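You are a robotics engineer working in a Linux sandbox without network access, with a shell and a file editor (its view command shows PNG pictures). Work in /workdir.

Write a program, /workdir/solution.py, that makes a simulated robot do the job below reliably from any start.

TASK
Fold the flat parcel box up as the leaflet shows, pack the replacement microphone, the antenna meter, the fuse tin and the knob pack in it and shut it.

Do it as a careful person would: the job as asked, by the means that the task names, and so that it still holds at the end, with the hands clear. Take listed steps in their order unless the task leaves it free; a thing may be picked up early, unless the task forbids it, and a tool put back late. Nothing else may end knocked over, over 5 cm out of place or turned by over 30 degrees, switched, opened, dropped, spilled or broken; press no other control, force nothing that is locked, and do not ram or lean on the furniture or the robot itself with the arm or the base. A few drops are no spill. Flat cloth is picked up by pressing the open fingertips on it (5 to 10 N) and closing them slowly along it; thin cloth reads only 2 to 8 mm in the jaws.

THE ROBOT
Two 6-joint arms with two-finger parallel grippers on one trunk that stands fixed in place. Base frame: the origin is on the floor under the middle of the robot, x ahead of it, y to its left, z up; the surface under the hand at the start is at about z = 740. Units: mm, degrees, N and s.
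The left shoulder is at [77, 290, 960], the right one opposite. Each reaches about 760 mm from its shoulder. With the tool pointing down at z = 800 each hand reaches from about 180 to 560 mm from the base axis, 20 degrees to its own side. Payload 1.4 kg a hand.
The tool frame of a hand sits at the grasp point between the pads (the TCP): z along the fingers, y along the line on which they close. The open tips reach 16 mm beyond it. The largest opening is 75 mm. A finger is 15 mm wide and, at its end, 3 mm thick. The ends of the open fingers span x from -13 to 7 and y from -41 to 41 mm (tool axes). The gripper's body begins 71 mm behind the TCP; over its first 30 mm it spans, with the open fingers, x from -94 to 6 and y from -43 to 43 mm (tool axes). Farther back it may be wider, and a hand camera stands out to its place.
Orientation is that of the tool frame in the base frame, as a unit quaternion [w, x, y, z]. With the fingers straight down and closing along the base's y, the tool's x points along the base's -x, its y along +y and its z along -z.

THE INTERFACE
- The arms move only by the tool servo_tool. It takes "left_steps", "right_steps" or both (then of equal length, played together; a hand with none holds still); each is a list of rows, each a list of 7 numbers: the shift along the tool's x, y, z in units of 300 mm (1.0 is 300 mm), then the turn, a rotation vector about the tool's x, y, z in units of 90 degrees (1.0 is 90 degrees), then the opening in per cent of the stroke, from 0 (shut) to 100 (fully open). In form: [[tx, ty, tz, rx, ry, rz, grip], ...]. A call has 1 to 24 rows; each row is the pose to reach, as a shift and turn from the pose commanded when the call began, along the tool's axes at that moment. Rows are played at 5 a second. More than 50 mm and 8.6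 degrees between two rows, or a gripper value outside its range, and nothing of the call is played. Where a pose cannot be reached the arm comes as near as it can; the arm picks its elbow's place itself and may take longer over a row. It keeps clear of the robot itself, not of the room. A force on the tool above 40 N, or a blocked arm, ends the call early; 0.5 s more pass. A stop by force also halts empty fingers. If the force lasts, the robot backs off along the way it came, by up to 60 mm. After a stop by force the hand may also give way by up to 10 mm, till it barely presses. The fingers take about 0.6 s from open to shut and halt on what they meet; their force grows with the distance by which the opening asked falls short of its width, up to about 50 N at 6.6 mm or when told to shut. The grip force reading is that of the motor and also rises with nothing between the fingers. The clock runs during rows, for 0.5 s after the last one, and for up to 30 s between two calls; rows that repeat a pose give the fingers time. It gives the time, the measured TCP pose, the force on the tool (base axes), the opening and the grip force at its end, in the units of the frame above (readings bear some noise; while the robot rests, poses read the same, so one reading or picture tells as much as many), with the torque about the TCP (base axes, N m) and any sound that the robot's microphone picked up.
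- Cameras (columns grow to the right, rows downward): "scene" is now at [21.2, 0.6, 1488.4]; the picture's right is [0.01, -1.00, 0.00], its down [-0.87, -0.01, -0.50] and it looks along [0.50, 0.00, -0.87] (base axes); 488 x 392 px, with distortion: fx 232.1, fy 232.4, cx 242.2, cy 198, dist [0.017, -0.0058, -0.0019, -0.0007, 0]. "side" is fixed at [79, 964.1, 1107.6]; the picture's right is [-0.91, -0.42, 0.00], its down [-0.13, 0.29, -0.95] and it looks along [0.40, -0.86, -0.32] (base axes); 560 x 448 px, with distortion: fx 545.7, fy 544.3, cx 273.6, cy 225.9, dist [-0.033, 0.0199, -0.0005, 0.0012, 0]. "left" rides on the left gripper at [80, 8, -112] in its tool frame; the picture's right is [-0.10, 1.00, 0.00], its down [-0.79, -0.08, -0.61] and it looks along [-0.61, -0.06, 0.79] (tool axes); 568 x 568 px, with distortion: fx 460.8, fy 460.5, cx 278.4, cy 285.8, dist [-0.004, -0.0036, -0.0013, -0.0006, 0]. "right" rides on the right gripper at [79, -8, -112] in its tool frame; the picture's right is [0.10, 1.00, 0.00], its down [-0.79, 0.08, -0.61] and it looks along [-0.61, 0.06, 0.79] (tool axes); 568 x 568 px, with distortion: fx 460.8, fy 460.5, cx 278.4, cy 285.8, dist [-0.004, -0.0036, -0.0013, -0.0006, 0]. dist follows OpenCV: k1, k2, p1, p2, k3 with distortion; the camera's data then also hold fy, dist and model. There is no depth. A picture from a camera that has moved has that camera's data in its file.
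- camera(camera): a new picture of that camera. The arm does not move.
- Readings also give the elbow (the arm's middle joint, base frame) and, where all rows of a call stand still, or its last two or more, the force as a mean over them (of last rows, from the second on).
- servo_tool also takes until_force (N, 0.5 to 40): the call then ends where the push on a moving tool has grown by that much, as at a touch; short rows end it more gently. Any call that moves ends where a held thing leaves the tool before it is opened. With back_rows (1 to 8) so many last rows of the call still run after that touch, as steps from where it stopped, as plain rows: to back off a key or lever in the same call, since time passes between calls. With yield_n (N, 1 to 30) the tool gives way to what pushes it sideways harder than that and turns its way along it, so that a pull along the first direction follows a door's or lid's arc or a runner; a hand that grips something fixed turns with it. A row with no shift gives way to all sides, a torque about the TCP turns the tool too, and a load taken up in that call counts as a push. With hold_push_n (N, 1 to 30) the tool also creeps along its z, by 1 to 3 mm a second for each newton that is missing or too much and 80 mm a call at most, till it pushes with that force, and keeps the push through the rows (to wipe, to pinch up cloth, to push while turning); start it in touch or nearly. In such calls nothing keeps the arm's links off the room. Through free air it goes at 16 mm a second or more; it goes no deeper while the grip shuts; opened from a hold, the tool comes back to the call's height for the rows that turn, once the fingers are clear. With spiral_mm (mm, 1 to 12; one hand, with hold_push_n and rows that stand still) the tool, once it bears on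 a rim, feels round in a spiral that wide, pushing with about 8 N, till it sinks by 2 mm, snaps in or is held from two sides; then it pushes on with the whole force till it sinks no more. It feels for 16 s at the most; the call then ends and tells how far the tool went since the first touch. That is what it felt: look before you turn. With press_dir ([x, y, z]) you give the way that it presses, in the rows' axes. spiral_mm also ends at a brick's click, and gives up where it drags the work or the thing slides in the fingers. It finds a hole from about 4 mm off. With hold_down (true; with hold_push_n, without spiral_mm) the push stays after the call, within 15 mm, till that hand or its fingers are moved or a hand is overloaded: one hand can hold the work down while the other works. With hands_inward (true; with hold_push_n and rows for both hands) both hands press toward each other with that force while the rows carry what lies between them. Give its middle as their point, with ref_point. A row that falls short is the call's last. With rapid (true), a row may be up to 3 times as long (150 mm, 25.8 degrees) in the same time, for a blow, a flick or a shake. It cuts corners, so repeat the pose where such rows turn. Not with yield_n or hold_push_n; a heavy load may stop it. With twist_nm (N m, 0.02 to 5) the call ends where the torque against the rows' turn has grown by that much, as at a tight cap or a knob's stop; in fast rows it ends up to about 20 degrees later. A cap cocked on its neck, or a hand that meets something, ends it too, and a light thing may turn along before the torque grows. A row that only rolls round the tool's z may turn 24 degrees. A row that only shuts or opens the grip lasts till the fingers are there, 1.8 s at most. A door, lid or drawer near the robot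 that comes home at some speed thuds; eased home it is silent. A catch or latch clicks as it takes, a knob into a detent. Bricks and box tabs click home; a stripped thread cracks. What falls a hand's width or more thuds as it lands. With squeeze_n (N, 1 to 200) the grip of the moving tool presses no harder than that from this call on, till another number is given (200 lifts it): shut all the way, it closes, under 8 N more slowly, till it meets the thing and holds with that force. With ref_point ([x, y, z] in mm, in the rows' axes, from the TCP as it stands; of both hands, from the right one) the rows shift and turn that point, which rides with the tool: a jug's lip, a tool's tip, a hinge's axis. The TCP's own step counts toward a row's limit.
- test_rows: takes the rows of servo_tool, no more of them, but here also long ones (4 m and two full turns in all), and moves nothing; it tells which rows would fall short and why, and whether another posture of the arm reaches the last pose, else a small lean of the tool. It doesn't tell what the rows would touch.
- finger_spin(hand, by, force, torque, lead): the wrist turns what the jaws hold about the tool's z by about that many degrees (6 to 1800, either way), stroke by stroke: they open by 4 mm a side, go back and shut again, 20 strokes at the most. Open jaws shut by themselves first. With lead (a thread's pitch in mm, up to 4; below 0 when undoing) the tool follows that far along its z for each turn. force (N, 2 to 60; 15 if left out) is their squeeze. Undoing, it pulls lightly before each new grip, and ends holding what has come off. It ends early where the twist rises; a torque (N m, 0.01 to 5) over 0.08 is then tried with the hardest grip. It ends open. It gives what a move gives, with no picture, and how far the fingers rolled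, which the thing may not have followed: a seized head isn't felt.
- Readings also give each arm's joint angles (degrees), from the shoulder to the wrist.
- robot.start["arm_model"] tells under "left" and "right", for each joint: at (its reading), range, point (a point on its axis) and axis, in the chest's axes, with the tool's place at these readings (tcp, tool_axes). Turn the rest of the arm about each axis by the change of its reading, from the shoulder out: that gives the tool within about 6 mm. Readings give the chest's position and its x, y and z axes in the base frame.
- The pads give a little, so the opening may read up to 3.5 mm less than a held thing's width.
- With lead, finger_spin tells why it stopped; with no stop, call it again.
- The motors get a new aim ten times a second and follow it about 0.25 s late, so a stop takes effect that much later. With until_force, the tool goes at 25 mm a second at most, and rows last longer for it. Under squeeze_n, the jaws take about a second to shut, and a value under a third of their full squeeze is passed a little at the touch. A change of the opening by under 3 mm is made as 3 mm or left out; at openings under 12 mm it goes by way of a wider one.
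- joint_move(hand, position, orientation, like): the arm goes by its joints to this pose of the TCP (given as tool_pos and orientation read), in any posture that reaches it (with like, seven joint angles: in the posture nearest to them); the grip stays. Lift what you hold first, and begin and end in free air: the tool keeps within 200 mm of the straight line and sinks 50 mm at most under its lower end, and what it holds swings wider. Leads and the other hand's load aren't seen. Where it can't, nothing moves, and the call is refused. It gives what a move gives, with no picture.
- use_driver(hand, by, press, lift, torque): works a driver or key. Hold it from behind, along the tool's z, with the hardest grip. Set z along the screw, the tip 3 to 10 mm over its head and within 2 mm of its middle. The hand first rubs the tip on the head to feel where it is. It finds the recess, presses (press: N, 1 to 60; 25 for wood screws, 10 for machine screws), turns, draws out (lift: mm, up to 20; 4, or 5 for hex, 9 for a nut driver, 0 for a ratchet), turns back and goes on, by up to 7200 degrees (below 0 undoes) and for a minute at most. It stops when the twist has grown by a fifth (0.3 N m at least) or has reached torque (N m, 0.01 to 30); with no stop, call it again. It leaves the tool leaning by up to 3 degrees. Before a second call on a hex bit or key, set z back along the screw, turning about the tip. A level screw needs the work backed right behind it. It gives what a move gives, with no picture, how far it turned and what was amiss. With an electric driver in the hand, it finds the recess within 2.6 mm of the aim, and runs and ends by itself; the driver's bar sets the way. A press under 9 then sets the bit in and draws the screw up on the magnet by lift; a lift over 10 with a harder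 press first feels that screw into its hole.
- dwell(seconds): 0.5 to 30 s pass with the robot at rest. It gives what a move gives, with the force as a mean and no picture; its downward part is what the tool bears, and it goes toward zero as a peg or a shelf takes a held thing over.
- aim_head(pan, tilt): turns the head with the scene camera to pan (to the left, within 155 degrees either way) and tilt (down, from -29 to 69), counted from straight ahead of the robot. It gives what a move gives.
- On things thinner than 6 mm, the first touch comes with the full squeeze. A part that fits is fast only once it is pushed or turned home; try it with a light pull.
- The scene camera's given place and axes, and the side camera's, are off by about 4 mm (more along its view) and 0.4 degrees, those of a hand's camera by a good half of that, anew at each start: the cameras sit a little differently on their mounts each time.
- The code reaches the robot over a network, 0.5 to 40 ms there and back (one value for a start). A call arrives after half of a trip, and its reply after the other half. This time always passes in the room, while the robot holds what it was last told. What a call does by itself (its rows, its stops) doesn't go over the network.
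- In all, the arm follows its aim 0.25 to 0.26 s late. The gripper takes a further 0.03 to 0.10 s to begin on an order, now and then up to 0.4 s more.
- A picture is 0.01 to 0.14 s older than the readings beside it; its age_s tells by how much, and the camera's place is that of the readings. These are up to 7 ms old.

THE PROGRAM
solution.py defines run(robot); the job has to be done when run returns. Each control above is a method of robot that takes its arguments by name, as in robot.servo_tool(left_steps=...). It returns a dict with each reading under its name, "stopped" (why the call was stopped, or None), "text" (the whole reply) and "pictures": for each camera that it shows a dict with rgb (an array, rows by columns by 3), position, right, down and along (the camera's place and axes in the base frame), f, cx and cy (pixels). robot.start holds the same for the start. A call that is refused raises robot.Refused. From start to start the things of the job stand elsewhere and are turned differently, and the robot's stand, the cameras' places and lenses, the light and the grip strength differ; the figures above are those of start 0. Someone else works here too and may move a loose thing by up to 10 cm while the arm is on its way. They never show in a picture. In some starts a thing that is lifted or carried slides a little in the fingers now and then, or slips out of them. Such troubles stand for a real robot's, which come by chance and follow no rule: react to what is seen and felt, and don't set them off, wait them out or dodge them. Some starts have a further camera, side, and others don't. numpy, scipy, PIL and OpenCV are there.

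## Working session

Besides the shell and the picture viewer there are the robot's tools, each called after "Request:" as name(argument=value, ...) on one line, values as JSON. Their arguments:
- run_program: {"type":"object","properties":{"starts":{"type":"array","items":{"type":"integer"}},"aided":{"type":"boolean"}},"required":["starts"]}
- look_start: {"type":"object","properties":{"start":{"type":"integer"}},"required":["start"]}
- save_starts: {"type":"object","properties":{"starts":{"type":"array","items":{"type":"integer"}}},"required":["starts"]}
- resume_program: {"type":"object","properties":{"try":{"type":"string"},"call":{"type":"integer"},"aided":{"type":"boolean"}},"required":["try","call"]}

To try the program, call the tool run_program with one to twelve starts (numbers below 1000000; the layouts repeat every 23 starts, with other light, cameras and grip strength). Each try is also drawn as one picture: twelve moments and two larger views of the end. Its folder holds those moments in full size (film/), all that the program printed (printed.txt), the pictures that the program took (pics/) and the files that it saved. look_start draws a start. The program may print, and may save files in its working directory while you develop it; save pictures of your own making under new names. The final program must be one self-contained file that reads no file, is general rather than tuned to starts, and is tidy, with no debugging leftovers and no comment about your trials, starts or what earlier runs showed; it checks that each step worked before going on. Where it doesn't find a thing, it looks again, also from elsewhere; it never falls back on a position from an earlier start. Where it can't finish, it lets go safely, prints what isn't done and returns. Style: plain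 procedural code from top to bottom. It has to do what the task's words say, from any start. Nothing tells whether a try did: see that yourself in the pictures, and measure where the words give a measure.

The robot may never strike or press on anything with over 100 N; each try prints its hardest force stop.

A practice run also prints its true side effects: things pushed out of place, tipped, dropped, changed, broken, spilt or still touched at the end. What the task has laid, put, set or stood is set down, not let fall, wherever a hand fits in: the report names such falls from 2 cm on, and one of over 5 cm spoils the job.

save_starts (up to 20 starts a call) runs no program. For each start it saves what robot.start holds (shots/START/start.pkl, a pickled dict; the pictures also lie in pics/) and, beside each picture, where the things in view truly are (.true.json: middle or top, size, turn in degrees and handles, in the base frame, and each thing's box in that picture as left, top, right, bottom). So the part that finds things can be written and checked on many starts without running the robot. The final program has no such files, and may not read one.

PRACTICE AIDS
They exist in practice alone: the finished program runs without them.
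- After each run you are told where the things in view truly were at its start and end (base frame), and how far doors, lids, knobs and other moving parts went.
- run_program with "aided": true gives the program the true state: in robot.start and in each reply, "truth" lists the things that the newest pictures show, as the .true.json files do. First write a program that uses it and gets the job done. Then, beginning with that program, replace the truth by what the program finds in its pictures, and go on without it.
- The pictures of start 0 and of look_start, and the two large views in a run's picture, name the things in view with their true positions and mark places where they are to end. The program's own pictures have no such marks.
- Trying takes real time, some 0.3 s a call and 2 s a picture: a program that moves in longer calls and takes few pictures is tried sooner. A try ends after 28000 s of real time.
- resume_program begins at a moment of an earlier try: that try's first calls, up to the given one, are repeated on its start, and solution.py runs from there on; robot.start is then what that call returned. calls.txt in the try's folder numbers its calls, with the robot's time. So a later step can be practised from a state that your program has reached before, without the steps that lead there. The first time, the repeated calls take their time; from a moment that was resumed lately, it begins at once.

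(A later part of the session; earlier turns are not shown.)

Request:
run_program(starts=[7,11,13,14], aided=true)

```text
start 7: the program ran to its end; ended at 268 s after 191 calls; force stops 0; side effects: none; picture: runs/040_start7/film.png
truly, at the start (base frame, mm): flat parcel box middle [440.0, 136.0, 741.0], turned 7.0 degrees; replacement microphone middle [419.0, -250.0, 752.0], turned -96.0 degrees; flat parcel box inside top [440.0, 138.0, 743.0], turned 7.0 degrees; antenna meter middle [541.0, -155.0, 751.0], turned 112.0 degrees; fuse tin middle [448.0, -146.0, 749.0], turned 87.0 degrees; knob pack middle [325.0, -83.0, 750.0], turned -172.0 degrees; flat parcel box left side middle [314.0, 121.0, 741.0], turned to 0.0 degrees (shut 90.0, open 0.0); flat parcel box left front ear middle [326.0, 17.0, 741.0], turned to -0.0 degrees (shut 90.0, open 0.0); flat parcel box left back ear middle [302.0, 226.0, 741.0], turned to 0.0 degrees (shut 90.0, open 0.0); flat parcel box inner wall middle [461.0, -40.0, 741.0], turned to -0.0 degrees (shut 90.0, open 0.0); flat parcel box front wall middle [453.0, 27.0, 741.0], turned to -0.0 degrees (shut 90.0, open 0.0); flat parcel box back wall middle [427.0, 245.0, 741.0], turned to -0.0 degrees (shut 90.0, open 0.0); flat parcel box wall top middle [457.0, -7.0, 741.0], turned to -0.0 degrees (shut 90.0, open 0.0); flat parcel box left lid wing middle [300.0, 339.0, 741.0], turned to 0.0 degrees (shut 90.0, open 0.0); flat parcel box right side middle [566.0, 151.0, 741.0], turned to -0.0 degrees (shut 90.0, open 0.0); flat parcel box lid middle [415.0, 349.0, 741.0], turned to 0.0 degrees (shut 90.0, open 0.0)
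truly, at the end (base frame, mm): flat parcel box middle [454.0, 138.0, 742.0], turned 7.0 degrees; replacement microphone middle [419.0, -250.0, 752.0], turned -96.0 degrees; flat parcel box inside top [454.0, 139.0, 743.0], turned 7.0 degrees; antenna meter middle [541.0, -155.0, 751.0], turned 112.0 degrees; fuse tin middle [448.0, -146.0, 749.0], turned 87.0 degrees; knob pack middle [294.0, -169.0, 750.0], turned 89.0 degrees; flat parcel box left side middle [332.0, 123.0, 757.0], turned to 29.6 degrees (shut 90.0, open 0.0); flat parcel box left back ear middle [319.0, 228.0, 757.0], turned to 0.2 degrees (shut 90.0, open 0.0); flat parcel box left front ear middle [344.0, 19.0, 757.0], turned to -0.0 degrees (shut 90.0, open 0.0); flat parcel box back wall middle [441.0, 247.0, 742.0], turned to 0.0 degrees (shut 90.0, open 0.0); flat parcel box front wall middle [467.0, 29.0, 742.0], turned to 0.0 degrees (shut 90.0, open 0.0); flat parcel box left lid wing middle [314.0, 340.0, 742.0], turned to 0.0 degrees (shut 90.0, open 0.0); flat parcel box wall top middle [471.0, -5.0, 742.0], turned to -0.0 degrees (shut 90.0, open 0.0); flat parcel box inner wall middle [475.0, -38.0, 742.0], turned to 0.0 degrees (shut 90.0, open 0.0); flat parcel box lid middle [429.0, 351.0, 742.0], turned to -0.1 degrees (shut 90.0, open 0.0); flat parcel box right side middle [580.0, 153.0, 742.0], turned to 0.0 degrees (shut 90.0, open 0.0)
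truly, parts that move: flat parcel box left side turns from 90 (shut) to 0 (open) degrees: 0 at the start, 0 to 58.5 on the way, 29.6 at the end; flat parcel box left front ear turns from 90 (shut) to 0 (open) degrees: -0 at the start, -0 to -0 on the way, -0 at the end; flat parcel box left back ear turns from 90 (shut) to 0 (open) degrees: 0 at the start, 0 to 0.2 on the way, 0.2 at the end; flat parcel box inner wall turns from 90 (shut) to 0 (open) degrees: -0 at the start, -0 to -0 on the way, 0 at the end; flat parcel box front wall turns from 90 (shut) to 0 (open) degrees: -0 at the start, -0 to 0.2 on the way, 0 at the end; flat parcel box back wall turns from 90 (shut) to 0 (open) degrees: -0 at the start, -0 to 0.1 on the way, 0 at the end; flat parcel box wall top turns from 90 (shut) to 0 (open) degrees: -0 at the start, -0.1 to -0 on the way, -0 at the end; flat parcel box left lid wing turns from 90 (shut) to 0 (open) degrees: 0 at the start, 0 to 0 on the way, 0 at the end
FAILED in fold_sides: GiveUp('the card could not be taken') t 268.1 calls 191

start 11: the program ran to its end; ended at 831 s after 620 calls; force stops 2, the hardest at 43 N; side effects: pz box front is still touched; picture: runs/040_start11/film.png
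truly, at the start (base frame, mm): flat parcel box middle [356.0, 226.0, 741.0], turned 2.0 degrees; replacement microphone middle [261.0, -29.0, 752.0], turned 133.0 degrees; flat parcel box inside top [356.0, 228.0, 743.0], turned 2.0 degrees; antenna meter middle [286.0, -146.0, 751.0], turned -143.0 degrees; fuse tin middle [421.0, -62.0, 749.0], turned 86.0 degrees; knob pack middle [507.0, -37.0, 750.0], turned -170.0 degrees; flat parcel box front wall middle [360.0, 116.0, 741.0], turned to -0.0 degrees (shut 90.0, open 0.0); flat parcel box left side middle [229.0, 222.0, 741.0], turned to 0.0 degrees (shut 90.0, open 0.0); flat parcel box back wall middle [353.0, 336.0, 741.0], turned to -0.0 degrees (shut 90.0, open 0.0); flat parcel box inner wall middle [362.0, 49.0, 741.0], turned to -0.0 degrees (shut 90.0, open 0.0); flat parcel box wall top middle [361.0, 82.0, 741.0], turned to -0.0 degrees (shut 90.0, open 0.0); flat parcel box left front ear middle [233.0, 117.0, 741.0], turned to -0.0 degrees (shut 90.0, open 0.0); flat parcel box right side middle [483.0, 230.0, 741.0], turned to -0.0 degrees (shut 90.0, open 0.0); flat parcel box left back ear middle [226.0, 327.0, 741.0], turned to 0.0 degrees (shut 90.0, open 0.0); flat parcel box right front ear middle [486.0, 125.0, 741.0], turned to -0.0 degrees (shut 90.0, open 0.0); flat parcel box right back ear middle [480.0, 335.0, 741.0], turned to 0.0 degrees (shut 90.0, open 0.0)
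truly, at the end (base frame, mm): flat parcel box middle [378.0, 174.0, 742.0], turned -1.0 degrees; replacement microphone middle [529.0, -147.0, 752.0], turned 119.0 degrees; flat parcel box inside top [378.0, 176.0, 743.0], turned -1.0 degrees; antenna meter middle [286.0, -146.0, 751.0], turned -143.0 degrees; fuse tin middle [408.0, -99.0, 749.0], turned 90.0 degrees; knob pack middle [428.0, -174.0, 750.0], turned -90.0 degrees; flat parcel box front wall middle [377.0, 65.0, 741.0], turned to 0.3 degrees (shut 90.0, open 0.0); flat parcel box wall top middle [376.0, 31.0, 741.0], turned to 0.9 degrees (shut 90.0, open 0.0); flat parcel box inner wall middle [376.0, -3.0, 742.0], turned to 0.0 degrees (shut 90.0, open 0.0); flat parcel box left side middle [264.0, 176.0, 767.0], turned to 56.2 degrees (shut 90.0, open 0.0); flat parcel box right front ear middle [478.0, 68.0, 771.0], turned to -1.0 degrees (shut 90.0, open 0.0); flat parcel box left front ear middle [263.0, 71.0, 767.0], turned to 0.2 degrees (shut 90.0, open 0.0); flat parcel box left back ear middle [266.0, 281.0, 768.0], turned to 0.6 degrees (shut 90.0, open 0.0); flat parcel box right side middle [479.0, 173.0, 772.0], turned to 82.5 degrees (shut 90.0, open 0.0); flat parcel box back wall middle [380.0, 284.0, 742.0], turned to -0.5 degrees (shut 90.0, open 0.0); flat parcel box right back ear middle [480.0, 278.0, 773.0], turned to -0.9 degrees (shut 90.0, open 0.0)
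truly, parts that move: flat parcel box front wall turns from 90 (shut) to 0 (open) degrees: -0 at the start, -0.1 to 0.8 on the way, 0.3 at the end; flat parcel box left side turns from 90 (shut) to 0 (open) degrees: 0 at the start, 0 to 97 on the way, 56.2 at the end; flat parcel box back wall turns from 90 (shut) to 0 (open) degrees: -0 at the start, -1.2 to 0.2 on the way, -0.5 at the end; flat parcel box inner wall turns from 90 (shut) to 0 (open) degrees: -0 at the start, -0 to -0 on the way, 0 at the end; flat parcel box wall top turns from 90 (shut) to 0 (open) degrees: -0 at the start, -0 to 0.9 on the way, 0.9 at the end; flat parcel box left front ear turns from 90 (shut) to 0 (open) degrees: -0 at the start, -0 to 0.3 on the way, 0.2 at the end; flat parcel box right side turns from 90 (shut) to 0 (open) degrees: -0 at the start, -0 to 140.3 on the way, 82.5 at the end; flat parcel box left back ear turns from 90 (shut) to 0 (open) degrees: 0 at the start, 0 to 0.8 on the way, 0.6 at the end
FAILED in fold_sides: GiveUp('a side wall does not stay up') t 829.9 calls 620

start 13: the program ran to its end; ended at 418 s after 322 calls; force stops 0; side effects: none; picture: runs/040_start13/film.png
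truly, at the start (base frame, mm): flat parcel box middle [429.0, 348.0, 741.0], turned 17.0 degrees; replacement microphone middle [309.0, 97.0, 752.0], turned 22.0 degrees; flat parcel box inside top [429.0, 350.0, 743.0], turned 17.0 degrees; antenna meter middle [335.0, -125.0, 751.0], turned -153.0 degrees; fuse tin middle [335.0, -30.0, 749.0], turned 6.0 degrees; knob pack middle [446.0, -101.0, 750.0], turned 20.0 degrees; flat parcel box left side middle [307.0, 312.0, 741.0], turned to 0.0 degrees (shut 90.0, open 0.0); flat parcel box left front ear middle [337.0, 211.0, 741.0], turned to -0.0 degrees (shut 90.0, open 0.0); flat parcel box left back ear middle [277.0, 413.0, 741.0], turned to 0.0 degrees (shut 90.0, open 0.0); flat parcel box front wall middle [460.0, 243.0, 741.0], turned to -0.0 degrees (shut 90.0, open 0.0); flat parcel box back wall middle [398.0, 454.0, 741.0], turned to -0.0 degrees (shut 90.0, open 0.0); flat parcel box wall top middle [470.0, 211.0, 741.0], turned to -0.0 degrees (shut 90.0, open 0.0); flat parcel box inner wall middle [479.0, 179.0, 741.0], turned to -0.0 degrees (shut 90.0, open 0.0); flat parcel box left lid wing middle [256.0, 524.0, 741.0], turned to 0.0 degrees (shut 90.0, open 0.0); flat parcel box right side middle [551.0, 385.0, 741.0], turned to -0.0 degrees (shut 90.0, open 0.0); flat parcel box lid middle [368.0, 554.0, 741.0], turned to 0.0 degrees (shut 90.0, open 0.0)
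truly, at the end (base frame, mm): flat parcel box middle [391.0, 173.0, 742.0], turned -1.0 degrees; replacement microphone middle [557.0, -59.0, 752.0], turned -90.0 degrees; flat parcel box inside top [391.0, 175.0, 743.0], turned -1.0 degrees; antenna meter middle [335.0, -125.0, 751.0], turned -153.0 degrees; fuse tin middle [547.0, -135.0, 749.0], turned -89.0 degrees; knob pack middle [446.0, -101.0, 750.0], turned 20.0 degrees; flat parcel box left side middle [275.0, 174.0, 765.0], turned to 50.0 degrees (shut 90.0, open 0.0); flat parcel box left back ear middle [276.0, 280.0, 765.0], turned to 0.0 degrees (shut 90.0, open 0.0); flat parcel box left front ear middle [273.0, 69.0, 765.0], turned to 0.1 degrees (shut 90.0, open 0.0); flat parcel box back wall middle [392.0, 283.0, 742.0], turned to -0.0 degrees (shut 90.0, open 0.0); flat parcel box front wall middle [389.0, 63.0, 742.0], turned to 0.1 degrees (shut 90.0, open 0.0); flat parcel box left lid wing middle [278.0, 392.0, 742.0], turned to 0.0 degrees (shut 90.0, open 0.0); flat parcel box wall top middle [389.0, 29.0, 742.0], turned to -0.0 degrees (shut 90.0, open 0.0); flat parcel box lid middle [393.0, 387.0, 741.0], turned to 0.0 degrees (shut 90.0, open 0.0); flat parcel box inner wall middle [388.0, -4.0, 742.0], turned to -0.0 degrees (shut 90.0, open 0.0); flat parcel box right side middle [518.0, 171.0, 742.0], turned to 0.9 degrees (shut 90.0, open 0.0)
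truly, parts that move: flat parcel box left side turns from 90 (shut) to 0 (open) degrees: 0 at the start, 0 to 88.1 on the way, 50 at the end; flat parcel box left front ear turns from 90 (shut) to 0 (open) degrees: -0 at the start, -0 to 0.1 on the way, 0.1 at the end; flat parcel box left back ear turns from 90 (shut) to 0 (open) degrees: 0 at the start, 0 to 0.1 on the way, 0 at the end; flat parcel box front wall turns from 90 (shut) to 0 (open) degrees: -0 at the start, -0 to 0.4 on the way, 0.1 at the end; flat parcel box back wall turns from 90 (shut) to 0 (open) degrees: -0 at the start, -0.8 to 0.1 on the way, -0 at the end; flat parcel box wall top turns from 90 (shut) to 0 (open) degrees: -0 at the start, -0 to -0 on the way, -0 at the end; flat parcel box inner wall turns from 90 (shut) to 0 (open) degrees: -0 at the start, -0 to -0 on the way, -0 at the end; flat parcel box left lid wing turns from 90 (shut) to 0 (open) degrees: 0 at the start, 0 to 0 on the way, 0 at the end
FAILED in fold_sides: GiveUp('the blank could not be brought within reach') t 417.4 calls 322

start 14: the program ran to its end; ended at 308 s after 244 calls; force stops 0; side effects: none; picture: runs/040_start14/film.png
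truly, at the start (base frame, mm): flat parcel box middle [488.0, 291.0, 741.0], turned 19.0 degrees; replacement microphone middle [410.0, -54.0, 752.0], turned 62.0 degrees; flat parcel box inside top [488.0, 293.0, 743.0], turned 19.0 degrees; antenna meter middle [684.0, -102.0, 751.0], turned 68.0 degrees; fuse tin middle [649.0, 29.0, 749.0], turned -142.0 degrees; knob pack middle [546.0, 7.0, 750.0], turned -72.0 degrees; flat parcel box left side middle [368.0, 250.0, 741.0], turned to 0.0 degrees (shut 90.0, open 0.0); flat parcel box left front ear middle [402.0, 150.0, 741.0], turned to -0.0 degrees (shut 90.0, open 0.0); flat parcel box left back ear middle [334.0, 349.0, 741.0], turned to 0.0 degrees (shut 90.0, open 0.0); flat parcel box front wall middle [524.0, 187.0, 741.0], turned to -0.0 degrees (shut 90.0, open 0.0); flat parcel box back wall middle [453.0, 395.0, 741.0], turned to -0.0 degrees (shut 90.0, open 0.0); flat parcel box wall top middle [535.0, 155.0, 741.0], turned to -0.0 degrees (shut 90.0, open 0.0); flat parcel box left lid wing middle [308.0, 460.0, 741.0], turned to 0.0 degrees (shut 90.0, open 0.0); flat parcel box inner wall middle [546.0, 124.0, 741.0], turned to -0.0 degrees (shut 90.0, open 0.0); flat parcel box lid middle [419.0, 494.0, 741.0], turned to 0.0 degrees (shut 90.0, open 0.0); flat parcel box right side middle [609.0, 332.0, 741.0], turned to -0.0 degrees (shut 90.0, open 0.0)
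truly, at the end (base frame, mm): flat parcel box middle [509.0, 298.0, 741.0], turned 20.0 degrees; replacement microphone middle [414.0, -113.0, 752.0], turned 91.0 degrees; flat parcel box inside top [509.0, 300.0, 743.0], turned 20.0 degrees; antenna meter middle [684.0, -102.0, 751.0], turned 68.0 degrees; fuse tin middle [649.0, 29.0, 749.0], turned -142.0 degrees; knob pack middle [551.0, -60.0, 750.0], turned -90.0 degrees; flat parcel box left side middle [394.0, 257.0, 757.0], turned to 31.1 degrees (shut 90.0, open 0.0); flat parcel box left back ear middle [358.0, 356.0, 757.0], turned to 0.1 degrees (shut 90.0, open 0.0); flat parcel box left front ear middle [429.0, 158.0, 757.0], turned to -0.0 degrees (shut 90.0, open 0.0); flat parcel box back wall middle [472.0, 402.0, 742.0], turned to 0.0 degrees (shut 90.0, open 0.0); flat parcel box left lid wing middle [327.0, 465.0, 742.0], turned to 0.0 degrees (shut 90.0, open 0.0); flat parcel box front wall middle [546.0, 195.0, 742.0], turned to 0.0 degrees (shut 90.0, open 0.0); flat parcel box wall top middle [558.0, 163.0, 742.0], turned to -0.0 degrees (shut 90.0, open 0.0); flat parcel box lid middle [437.0, 500.0, 742.0], turned to -0.0 degrees (shut 90.0, open 0.0); flat parcel box inner wall middle [569.0, 132.0, 742.0], turned to 0.0 degrees (shut 90.0, open 0.0); flat parcel box right side middle [629.0, 341.0, 742.0], turned to 0.0 degrees (shut 90.0, open 0.0)
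truly, parts that move: flat parcel box left side turns from 90 (shut) to 0 (open) degrees: 0 at the start, 0 to 61 on the way, 31.1 at the end; flat parcel box left front ear turns from 90 (shut) to 0 (open) degrees: -0 at the start, -0 to -0 on the way, -0 at the end; flat parcel box left back ear turns from 90 (shut) to 0 (open) degrees: 0 at the start, 0 to 0.1 on the way, 0.1 at the end; flat parcel box front wall turns from 90 (shut) to 0 (open) degrees: -0 at the start, -0 to 0.1 on the way, 0 at the end; flat parcel box back wall turns from 90 (shut) to 0 (open) degrees: -0 at the start, -0 to 0.1 on the way, 0 at the end; flat parcel box wall top turns from 90 (shut) to 0 (open) degrees: -0 at the start, -0 to -0 on the way, -0 at the end; flat parcel box left lid wing turns from 90 (shut) to 0 (open) degrees: 0 at the start, 0 to 0 on the way, 0 at the end; flat parcel box inner wall turns from 90 (shut) to 0 (open) degrees: -0 at the start, -0 to -0 on the way, 0 at the end
FAILED in fold_sides: GiveUp('the card could not be taken') t 307.5 calls 244
```

```bash
cd /workdir; cat > lg.sh <<'EOF'
#!/bin/bash
# lg.sh run start [from-pattern] : compact log
sed -n "/${3:-.}/,\$p" /workdir/runs/$1_start$2/log.txt | sed -E 's/\[ +/[/g; s/ +/ /g; s/\. /  /g; s/ +/ /g; s/ r \[[^]]*\] f/ f/; s/ f \[-?0 -?0 -?0\.?\]//; s/\(the readings.*//' | grep -v '^ *File\|^ *[~^]*$' | cut -c1-${W:-170}
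EOF
chmod +x lg.sh; ./lg.sh 040 7 | head -48; echo; ./lg.sh 040 13 'MARK fold_sides' | head -60
```

```text
left 7 0.96 [-0.3 0.9 0.9 -4.7 -0.3 4.2] [-12.6 1 10.4]
right 7 0.64 [0.1 -0.2 1 2.1 1.4 -0.1] [10.9 -0.1 0.7]
MARK clear_table call 65 t 91.5
 spot fuse tin [445.9 -134.6 -3 ] 0.9
 spot knob pack [323.9 -72.6 97 ] 0.99
 spot microphone [415.9 -236.6 -5 ] 0.61
 spot antenna meter [539.9 -142.6 201 ] 0.58
 sight 73 knob pack [323.9 -84.6 99 ] score 1.03 err [-1.1 -1.6 1 ]
[79] around knob pack (180, 8, 0) r [-138.6 -204 5.6] e [1.4 -0.2 1.9] op 64.0 0.0 box [440, 136, 741] 7 0 
[80] took r [-140.8 -204.4 3 ] e [-0.7 -0.6 -0.7] op 39.5 26.0 box [440, 136, 741] 7 0 
[85] over r [-125.4 -244.4 49.1] e [-0.1 -0.5 0.4] op 39.5 25.5 box [440, 136, 741] 7 0 
 in hand [1 0 0.] 0.86
[91] down r [-124 -241.9 3.7] e [2.3 1.9 1.9] op 39.5 26.0 box [440, 136, 741] 7 0 
 sight 99 knob pack [347 -123 0.] score 1.18 err [-2 -4 1.]
 spot fuse tin [445.9 -134.6 0 ] 0.89
 spot knob pack [347.9 -108.6 178 ] 0.94
 spot microphone [415.9 -236.6 -2 ] 0.61
 spot antenna meter [537.9 -142.6 202 ] 0.58
 sight 107 knob pack [346.9 -122.6 0 ] score 1.21 err [-2.1 -3.6 1 ]
 sight 110 knob pack [307.9 -159.6 86 ] score 0.60 err [13.9 9.4 87 ]
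 spot fuse tin [445.9 -134.6 -3 ] 0.9
 spot knob pack [291.9 -158.6 1 ] 1.01
 spot microphone [415.9 -236.6 -2 ] 0.61
 spot antenna meter [537.9 -142.6 202 ] 0.57
 spot fuse tin [445.9 -134.6 -3 ] 0.9
 spot knob pack [293.9 -158.6 -2 ] 1.01
 spot microphone [415.9 -236.6 -5 ] 0.6
 spot antenna meter [537.9 -142.6 201 ] 0.58
MARK fold_sides call 117 t 160.7
 look 121 left moved [-0.5 0.4 -0.1] share 0.73 n 90 err [-2.5 -2.3 0.4] NS 1/0 u2.1 s0.6
[130] press l [-94.6 21.7 5 ] e [-3.1 1.7 -0.5] f [0 0 -12.] op 74.5 0.0 box [440, 136, 741] 7 0 
[132] sq l [-100.5 21.9 3.9] e [-5.6 1.9 -1.5] f [0 0 -12.] op 60.2 11.8 box [438, 136, 741] 7 0 
[134] roll 39 l [-99.7 20 4.8] e [-4.8 -0 -1.9] f [0 0 -12.] op 56.7 8.8 LS=40 box [439, 136, 741] 7 0 
 look 140 left moved [-0.5 -0 -0.1] share 0.69 n 83 err [-2.5 -2.1 0.1] NS 19/17 u2.0 s0.6
[146] press l [-95.1 21.3 4.3] e [-3.6 1.3 -0.6] f [0 0 -12.] op 70.3 0.1 LS=17 box [439, 136, 741] 7 0 
[148] sq l [-98.9 20.3 4.3] e [-4.5 0.3 -0.5] f [0 0 -12.] op 58.4 9.9 box [437, 136, 741] 7 0 
[150] roll 39 l [-98.6 18.5 4.6] e [-3.6 -1.5 -1.5] f [0 0 -12.] op 54.6 5.6 LS=58 box [439, 136, 741] 7 0 
 look 156 left moved [0.1 -0.2 0.1] share 0.79 n 93 err [-1.6 -1.9 0.1] NS 30/30 u1.5 s0.7
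 look 160 left moved [0.8 -1.1 0.2] share 0.63 n 109 err [-0.8 -3.1 0.3] NS 30/30 u1.3 s0.5
[162] around l [-130.6 20.6 22.7] e [0.6 0.6 0.8] op 55.6 0.0 LS=29 box [439, 136, 742] 7 0 
[163] gripped l [-129.1 19.5 24.4] e [2.1 -0.5 2.5] op 12.6 22.4 LS=32 box [448, 138, 741] 7 0 
 look 170 left moved [8.3 2 0.4] share 0.66 n 116 err [-1.9 -3.1 0.2] NS 32/30 u1.2 s0.6
[173] around l [-129.4 20.9 22.1] e [0.9 0.9 0.2] op 56.3 0.0 LS=29 box [448, 138, 742] 7 0 
[174] gripped l [-127.1 19.2 27.3] e [3.2 -0.8 5.4] op 10.8 20.8 LS=40 box [452, 138, 741] 7 0 
 look 180 left moved [4.7 0.2 -0.1] share 0.62 n 108 err [-1.2 -2.8 0.4] NS 30/30 u1.3 s0.6
[184] around l [-130.5 20 21.4] e [0.5 -0 -0.5] op 56.3 0.0 LS=29 box [452, 138, 741] 7 0 
[185] gripped l [-131.3 23.3 24.6] e [-0.3 3.3 2.7] op 12.9 22.0 LS=36 box [454, 138, 741] 7 0 
Traceback (most recent call last):

MARK fold_sides call 167 t 213.6
 look 170 left moved [-1.5 -0.3 0 ] share 0.77 n 92 err [4.8 0.2 0.1] NS 0/0 u1.9 s0.8
[179] press l [-98.1 23.3 1.5] e [-6.6 3.3 -0.8] f [0 0 -12.] op 74.9 0.1 box [429, 348, 741] 17 0 
[181] sq l [-99.8 22.8 2.1] e [-4.6 2.8 -0.2] f [0 0 -12.] op 59.7 8.6 box [428, 348, 741] 17 0 
[183] roll 44 l [-96.9 23.3 3.6] e [-2.3 3.3 0.2] f [0 0 -12.] op 56.6 9.5 LS=46 box [429, 349, 741] 17 0 
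 look 190 left moved [0.9 0.4 0.1] share 0.72 n 89 err [5.7 0.5 0.3] NS 20/20 u1.5 s0.7
[198] press l [-98.3 22.4 2 ] e [-6.8 2.4 -0.4] f [0 0 -12.] op 71.4 0.0 LS=19 box [429, 349, 741] 17 0 
[200] sq l [-98.2 22.6 2.1] e [-3.9 2.6 -0.2] f [0 0 -12.] op 58.1 8.1 box [429, 348, 741] 16 0 
[202] roll 44 l [-96.9 22.4 5.1] e [-0.9 2.4 0.4] f [0 0 -12.] op 51.3 7.0 LS=67 box [429, 349, 741] 16 0 
 look 212 left moved [0.1 -0.1 -0 ] share 0.76 n 93 err [5.6 0.2 0.4] NS 36/35 u1.2 s0.7
 look 216 left moved [-0.2 0.4 -0.2] share 0.82 n 161 err [5.4 0.5 0.2] NS 34/35 u0.8 s0.7
[219] around l [-127.1 19.6 23.2] e [1.4 -0.4 1.3] op 55.5 0.2 LS=35 box [430, 349, 741] 16 0 
[220] gripped l [-126.3 19 24.9] e [2.3 -1 3 ] op 11.8 20.7 LS=38 box [436, 351, 741] 16 0 
 look 227 left moved [7.3 1.8 -0.2] share 0.82 n 155 err [5.9 0.6 -0.1] NS 35/35 u0.8 s0.7
[231] around l [-128.6 19.4 22 ] e [-0.3 -0.6 0.1] op 56.2 0.1 LS=35 box [436, 351, 741] 16 0 
[232] gripped l [-109.7 18.5 36.1] e [18.7 -1.5 14.2] op 2.7 22.5 LS=61 box [444, 353, 741] 17 0 
[239] carried l [-92.9 19.3 39.8] e [3.6 -0.7 1 ] op 2.7 22.5 LS=87 box [388, 174, 741] 1 0 
 look 248 left moved [12 -0.3 0.2] share 0.82 n 113 err [3.8 -0.5 -0 ] NS 51/49 u1.1 s0.7
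 look 252 left moved [0.6 0.7 0 ] share 0.65 n 78 err [4.3 0.2 0 ] NS 50/49 u1.1 s0.6
 look 258 left moved [0.5 1.8 0 ] share 0.75 n 147 err [4.8 2 0 ] NS 49/49 u1.0 s0.5
[262] around l [-118.6 20.3 22.5] e [-0.1 0.3 0.6] op 55.9 0.0 LS=48 box [393, 175, 742] 0 0 
[263] gripped l [-110.2 19.5 28.2] e [8.2 -0.5 6.3] op 2.3 28.3 LS=64 box [392, 175, 742] 0 0 
[267] carried l [-95.9 20.4 31.2] e [0.6 0.4 0.9] op 2.3 29.3 LS=87 box [384, 173, 742] -1 0 
 look 274 left moved [12.1 -1.9 -0.7] share 0.79 n 103 err [4.9 0.1 -0 ] NS 51/49 u1.0 s0.8
 look 277 left moved [0 0 -0.1] share 0.69 n 81 err [4.9 0.1 -0.1] NS 50/49 u1.1 s0.6
 look 280 left moved [-0.4 1.9 0 ] share 0.70 n 138 err [4.5 2 -0.1] NS 50/49 u1.0 s0.5
[282] around l [-117.1 19 22.3] e [1 -1 0.4] op 55.9 0.0 LS=49 box [392, 173, 742] -1 0 
[283] gripped l [-107.5 17.9 26.7] e [10.6 -2.1 4.8] op 2.3 29.2 LS=64 box [393, 172, 741] -1 0 
[286] carried l [-96.4 19.7 29.1] e [0.1 -0.3 0.5] op 2.3 28.8 LS=87 box [383, 172, 742] -1 0 
 look 292 left moved [11.1 -1.8 -0.7] share 0.80 n 104 err [4.9 0 0.1] NS 51/50 u1.0 s0.8
 look 297 left moved [-0 -0.1 -0.2] share 0.66 n 79 err [4.9 -0.1 -0.1] NS 50/50 u1.1 s0.6
 look 302 left moved [-0 2.2 0.1] share 0.76 n 152 err [4.9 2.2 0 ] NS 50/50 u1.0 s0.5
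[308] around l [-117.5 17.6 23.8] e [0.3 -2.4 1.9] op 55.5 0.1 LS=49 box [391, 173, 742] -1 0 
[309] gripped l [-110 18.6 28.6] e [7.8 -1.4 6.7] op 2.3 28.9 LS=65 box [391, 173, 742] -1 0 
[314] carried l [-95.2 20.7 31 ] e [1.3 0.7 0.3] op 2.3 29.1 LS=88 box [384, 173, 742] -1 0 
 look 320 left moved [10.5 -2.3 -0.7] share 0.83 n 110 err [4.7 -0.3 -0 ] NS 51/50 u1.0 s0.8
Traceback (most recent call last):
<run_path>.GiveUp: the blank could not be brought within reach
FAILED in fold_sides: GiveUp('the blank could not be brought within reach') LS=50 box [391, 173, 742] -1 0
```

```bash
cd /workdir && ./lg.sh 040 11 | grep -v "spot\|press l\|sq l\|around l\|over r\|took r" | cut -c1-150 | head -90
```

```text
left 7 0.72 [0.1 0.3 1.6 -1.9 -1 -4 ] [-0.9 -0.2 5.4]
right 7 0.52 [-0.4 0 0.2 -3 -0.6 2.1] [-14.7 -0.2 1.9]
MARK clear_table call 68 t 95.4
 sight 77 fuse tin [416.8 -61.1 176 ] score 1.06 err [-4.2 0.9 0 ]
[84] around fuse tin (0, 8, 0) r [52.6 -290.2 4.7] e [-0.2 0.8 2 ] op 62.1 0.1 box [356, 226, 741] 2 0 
 in hand [1 -2 0.] 0.77
[99] down r [38.2 -327.4 3.9] e [-0.7 0.2 3.1] op 37.2 23.5 box [356, 226, 741] 2 0 
 sight 106 fuse tin [405 -98 1.] score 1.12 err [-3 1 1.]
 sight 113 knob pack [504.8 -34.1 100 ] score 1.05 err [-2.2 2.9 0 ]
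 sight 121 knob pack [503.8 -35.1 100 ] score 1.22 err [-3.2 1.9 0 ]
[128] around knob pack (0, -10, 0) r [143.4 -264.2 8.5] e [1.9 0.1 3.9] op 65.1 0.1 box [356, 226, 741] 2 0 
 in hand [-3 1 2.] 0.88
[143] down r [54 -403.3 6 ] e [1.2 -0.2 3.5] op 39.6 22.2 box [356, 226, 741] 2 0 
 sight 150 knob pack [424 -174 1.] score 1.28 err [-4 0 1.]
 sight 154 microphone [257.8 -26.1 223 ] score 0.76 err [-3.2 2.9 0 ]
[157] around microphone (0, 8, 0) r [-104.7 -250.1 7.4] e [-0.1 1.6 1.6] op 72.0 0.1 box [356, 226, 741] 2 0 
 NOTE 161 stopped in row 6 (right hand): the held thing left the tool; the commanded pose is now the measured one []
 sight 170 microphone [494 -171 180.] score 0.25 err [156 -127 -41.]
 sight 183 microphone [334.8 -43.1 223 ] score 0.85 err [-3.2 0.9 2 ]
[187] around microphone (0, 8, 0) r [-23.6 -268.7 8.8] e [4.6 2.6 3.1] op 74.4 0.1 box [356, 226, 741] 2 0 
 in hand [-3 -1 -2.] 0.61
[204] down r [163.8 -379.5 7.7] e [2.5 1.9 4 ] op 46.8 24.4 box [356, 226, 741] 2 0 
 sight 211 microphone [528 -144 210.] score 0.92 err [-1 3 1.]
MARK fold_sides call 215 t 272.4
 look 219 left moved [1 -1 -0.2] share 0.84 n 102 err [-2.5 1.1 -0.1] FS -1/-0 u1.9 s0.8
[232] roll 44 l [95.2 22.2 3.3] e [-20.3 2.2 -18 ] f [0 0 -12.] op 0.0 14.1 RS=1 box [359, 227, 741] 2 0 
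 look 238 left moved [-5.7 -0.1 -0.3] share 0.79 n 95 err [-2.2 0 0.3] FS 1/2 u2.0 s0.7
[249] roll 44 l [91.8 23 3.8] e [-2.9 3 2.7] f [0 0 -12.] op 56.7 5.0 RS=47 box [352, 227, 741] 1 0 
 look 256 left moved [0.9 0.3 -0.1] share 0.79 n 95 err [-2.2 0.3 0.2] FS 19/20 u1.7 s0.7
[265] roll 44 l [90 22.7 3.4] e [-5.2 2.7 1.9] f [0 0 -12.] op 53.4 9.8 RS=67 box [352, 227, 741] 1 0 
 look 272 left moved [0.5 0 0.1] share 0.77 n 93 err [-2.4 0.5 0 ] FS 31/31 u1.4 s0.7
 look 275 left moved [2.2 -0.8 0.1] share 0.84 n 124 err [-0.2 -0.3 0.1] FS 30/31 u1.0 s0.7
[280] gripped l [128.8 18.9 28.8] e [-3.4 -1.1 6.2] op 8.1 31.1 RS=40 box [346, 227, 741] 1 0 
 look 289 left moved [-4.6 -0.3 0.2] share 0.81 n 113 err [1 -0.7 0.6] FS 36/35 u0.9 s0.7
[294] gripped l [108.2 20.6 40.9] e [-21.1 0.6 18.3] op 2.4 26.6 RS=68 box [342, 227, 741] 1 0 
[300] carried l [83.8 22.2 43.7] e [-12.7 2.2 2.2] op 2.4 27.4 RS=86 box [370, 179, 741] -1 0 
 look 308 left moved [-18.4 1.8 -1.2] share 0.80 n 114 err [1.2 -1.4 0.6] FS 50/48 u1.1 s0.7
 look 312 left moved [-1.4 0.8 -0.2] share 0.72 n 83 err [-0.2 -0.6 0.5] FS 49/48 u1.1 s0.7
 look 319 left moved [-0.2 0.5 -0 ] share 0.79 n 107 err [-0.5 -0.1 0.5] FS 48/48 u0.9 s0.7
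[324] gripped l [105.9 20.2 30.3] e [-16.6 0.2 7.3] op 2.4 25.6 RS=73 box [365, 178, 741] -2 0 
[330] carried l [82.4 20.8 32.3] e [-14.1 0.8 1.3] op 2.4 25.3 RS=85 box [370, 176, 741] 0 0 
 look 337 left moved [-2.7 1.4 0.2] share 0.38 n 51 err [16.2 0.1 0.3] FS 69/49 u2.7 s0.4
 look 337 left moved [-18.7 0.9 0.3] share 0.75 n 100 err [0.1 -0.4 0.3] FS 50/49 u1.2 s0.7
 look 344 left moved [-0.8 0.3 0 ] share 0.72 n 82 err [-0.7 -0.1 0.4] FS 49/49 u1.0 s0.6
 look 351 left moved [1.4 -0.6 0 ] share 0.80 n 114 err [0.7 -0.6 0.4] FS 49/49 u0.9 s0.7
[356] gripped l [111 19.7 33.3] e [-11 -0.3 10.3] op 2.4 27.5 RS=75 box [373, 177, 741] 0 0 
[362] carried l [100.1 19.8 37.2] e [3.6 -0.2 3.2] op 2.4 27.6 RS=89 box [390, 174, 743] 0 1 
 look 367 left moved [-7.1 -0.2 0.1] share 0.76 n 107 err [0.2 -0.1 0.5] FS 52/50 u1.1 s0.7
 look 373 left moved [-4.9 2.7 -0.2] share 0.75 n 94 err [-4.7 2.7 0.3] NS 1/1 u2.0 s0.8
 NOTE 382 None [('left hand out of reach, approached as far as the arm can', "row 1 (row 1: the arm would meet the robot's body; short by 4.0 mm and 1
 NOTE 383 None [('left hand out of reach, approached as far as the arm can', "row 1 (row 1: the arm would meet the robot's body; short by 22.0 mm and 
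 NOTE 384 None [('left hand out of reach, approached as far as the arm can', "row 1 (row 1: the arm would meet the robot's body; short by 19.0 mm and 
 NOTE 385 None [('left hand out of reach, approached as far as the arm can', "row 1 (row 1: the arm would meet the robot's body; short by 7.0 mm and 4
[385] roll 44 l [-97 42 3.] e [0 -0 -0.] op 71.7 4.3 box [377, 175, 741] 0 0 
 look 395 left moved [-2 -2 -0.5] share 0.73 n 91 err [-5.5 0.9 -0.2] NS 1/1 u2.1 s0.8
 NOTE 403 None [('left hand out of reach, approached as far as the arm can', "row 2 (row 2: the arm would meet the robot's body; short by 5.0 mm and 1
 NOTE 404 None [('left hand out of reach, approached as far as the arm can', "row 2 (row 2: the arm would meet the robot's body; short by 5.0 mm and 1
 NOTE 405 None [('left hand out of reach, approached as far as the arm can', "row 2 (row 2: the arm would meet the robot's body; short by 12.0 mm and 
 NOTE 406 None [('left hand out of reach, approached as far as the arm can', "row 1 (row 1: the arm would meet the robot's body; short by 25.0 mm and 
[408] roll 44 l [-98.7 42.2 2.9] e [14 2.2 -18.5] f [0 0 -12.] op 0.3 0.1 box [377, 174, 741] 0 0 
 look 418 left moved [1.3 1.7 0.4] share 0.78 n 98 err [-4.2 2.8 0.2] NS 1/0 u2.1 s0.8
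 NOTE 425 stopped in row 2 (left hand): the force on the tool passed its limit at 40 N 
 NOTE 427 None [('left hand out of reach, approached as far as the arm can', "row 5 (row 5: the arm would meet the robot's body; short by 7.0 mm and 1
 look 438 left moved [-1.2 -1.8 -0.3] share 0.75 n 93 err [-5.4 1.2 -0.2] NS -0/0 u2.1 s0.8
 NOTE 446 None [('left hand out of reach, approached as far as the arm can', "row 3 (row 3: the arm would meet the robot's body; short by 8.0 mm and 1
 NOTE 447 None [('left hand out of reach, approached as far as the arm can', "row 4 (row 4: the arm would meet the robot's body; short by 6.0 mm and 1
 look 456 left moved [0.8 1.3 0.3] share 0.76 n 93 err [-4.8 2.5 0.2] NS 1/0 u2.0 s0.8
 NOTE 464 None [('left hand out of reach, approached as far as the arm can', "row 2 (row 2: the arm would meet the robot's body; short by 3.0 mm and 1
 NOTE 465 None [('left hand out of reach, approached as far as the arm can', "row 1 (row 1: the arm would meet the robot's body; short by 9.0 mm and 3
 NOTE 466 None [('left hand out of reach, approached as far as the arm can', "row 1 (row 1: the arm would meet the robot's body; short by 22.0 mm and 
 NOTE 467 None [('left hand out of reach, approached as far as the arm can', "row 1 (row 1: the arm would meet the robot's body; short by 18.0 mm and 
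[469] roll 44 l [-99.7 40.8 2.9] e [-3.8 0.8 -1.5] f [0 0 -12.] op 57.3 6.6 LS=47 box [377, 174, 741] 0 0 
 look 479 left moved [-0.3 0.6 0.1] share 0.73 n 91 err [-4.1 3.2 0.3] NS 21/20 u1.5 s0.8
 look 484 right moved [1.9 0.2 -0.1] share 0.78 n 292 err [-2.2 3.4 0.3]
[492] hold r [-4.8 -118.3 1 ] e [-4.8 -6.3 -3.4] f [0 0 -20.] op 0.0 17.4 LS=20 box [376, 174, 741] 0 0 
 look 499 left moved [0.8 -2.5 -0.4] share 0.72 n 85 err [-1.4 0.9 -0.1] FS 50/50 u1.1 s0.7
[505] behind l [140.6 21.2 21.9] e [-5 1.2 -7.1] op 74.7 0.1 RS=22 box [376, 174, 741] 0 0 
[508] waited 4.5 l [18.8 24.7 1.7] e [-41.2 4.7 -22.6] f [-1.6 0 -2.9] op 74.7 0.1 RS=27 box [376, 174, 741] 0 0 
 look 514 left moved [-0 0.2 0 ] share 0.73 n 87 err [-1.4 1 -0.1] FS 29/28 u2.4 s0.6
 look 521 left moved [-0.5 0.5 0 ] share 0.68 n 71 err [-1.9 1.5 -0 ] FS 28/28 u1.7 s0.6
[527] behind l [157.9 20.2 6.7] e [-2.2 0.2 -3.9] op 74.7 0.1 RS=15 box [376, 174, 741] 0 0 
[532] waited 6.9 l [67.6 18.4 14.1] e [8.7 -1.6 -8.3] f [-2.6 -0 -5.1] op 75.0 0.6 RBE=-8 RFE=-8 RS=140 box [376, 174, 741] 0 0 
 look 538 left moved [0.5 0.1 -0.1] share 0.77 n 91 err [-1.4 1.6 -0.1] FS 83/83 u0.8 s0.8
 look 543 left moved [-4.5 1.3 0.4] share 0.70 n 73 err [-5.9 2.8 0.2] NS 21/20 u1.8 s0.7
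 NOTE 544 stopped in row 5 (left hand): the force on the tool passed its limit at 43 N 
 NOTE 549 None [('left hand out of reach, approached as far as the arm can', "row 1 (row 1: the arm would meet the robot's body; short by 7.0 mm and 1
[549] behind l [-178.2 23.4 14.5] e [-0 -0 0.] op 74.7 0.1 LS=9 RBE=-1? RFE=-1 RS=82 box [376, 174, 741] 0 0 
[552] waited 4.5 l [-43 23.3 22.6] e [16.9 3.3 -1.8] f [1.6 -0 -2.9] op 74.7 0.1 LS=14 box [376, 174, 741] 0 0 
 look 560 left moved [2.3 -0.1 0.1] share 0.73 n 92 err [-3.7 2.8 0.3] NS 18/14 u3.6 s0.6
 look 565 left moved [6.2 0.7 0.1] share 0.79 n 272 err [2.3 3.5 0.3] NS 14/14 u0.9 s0.7
```

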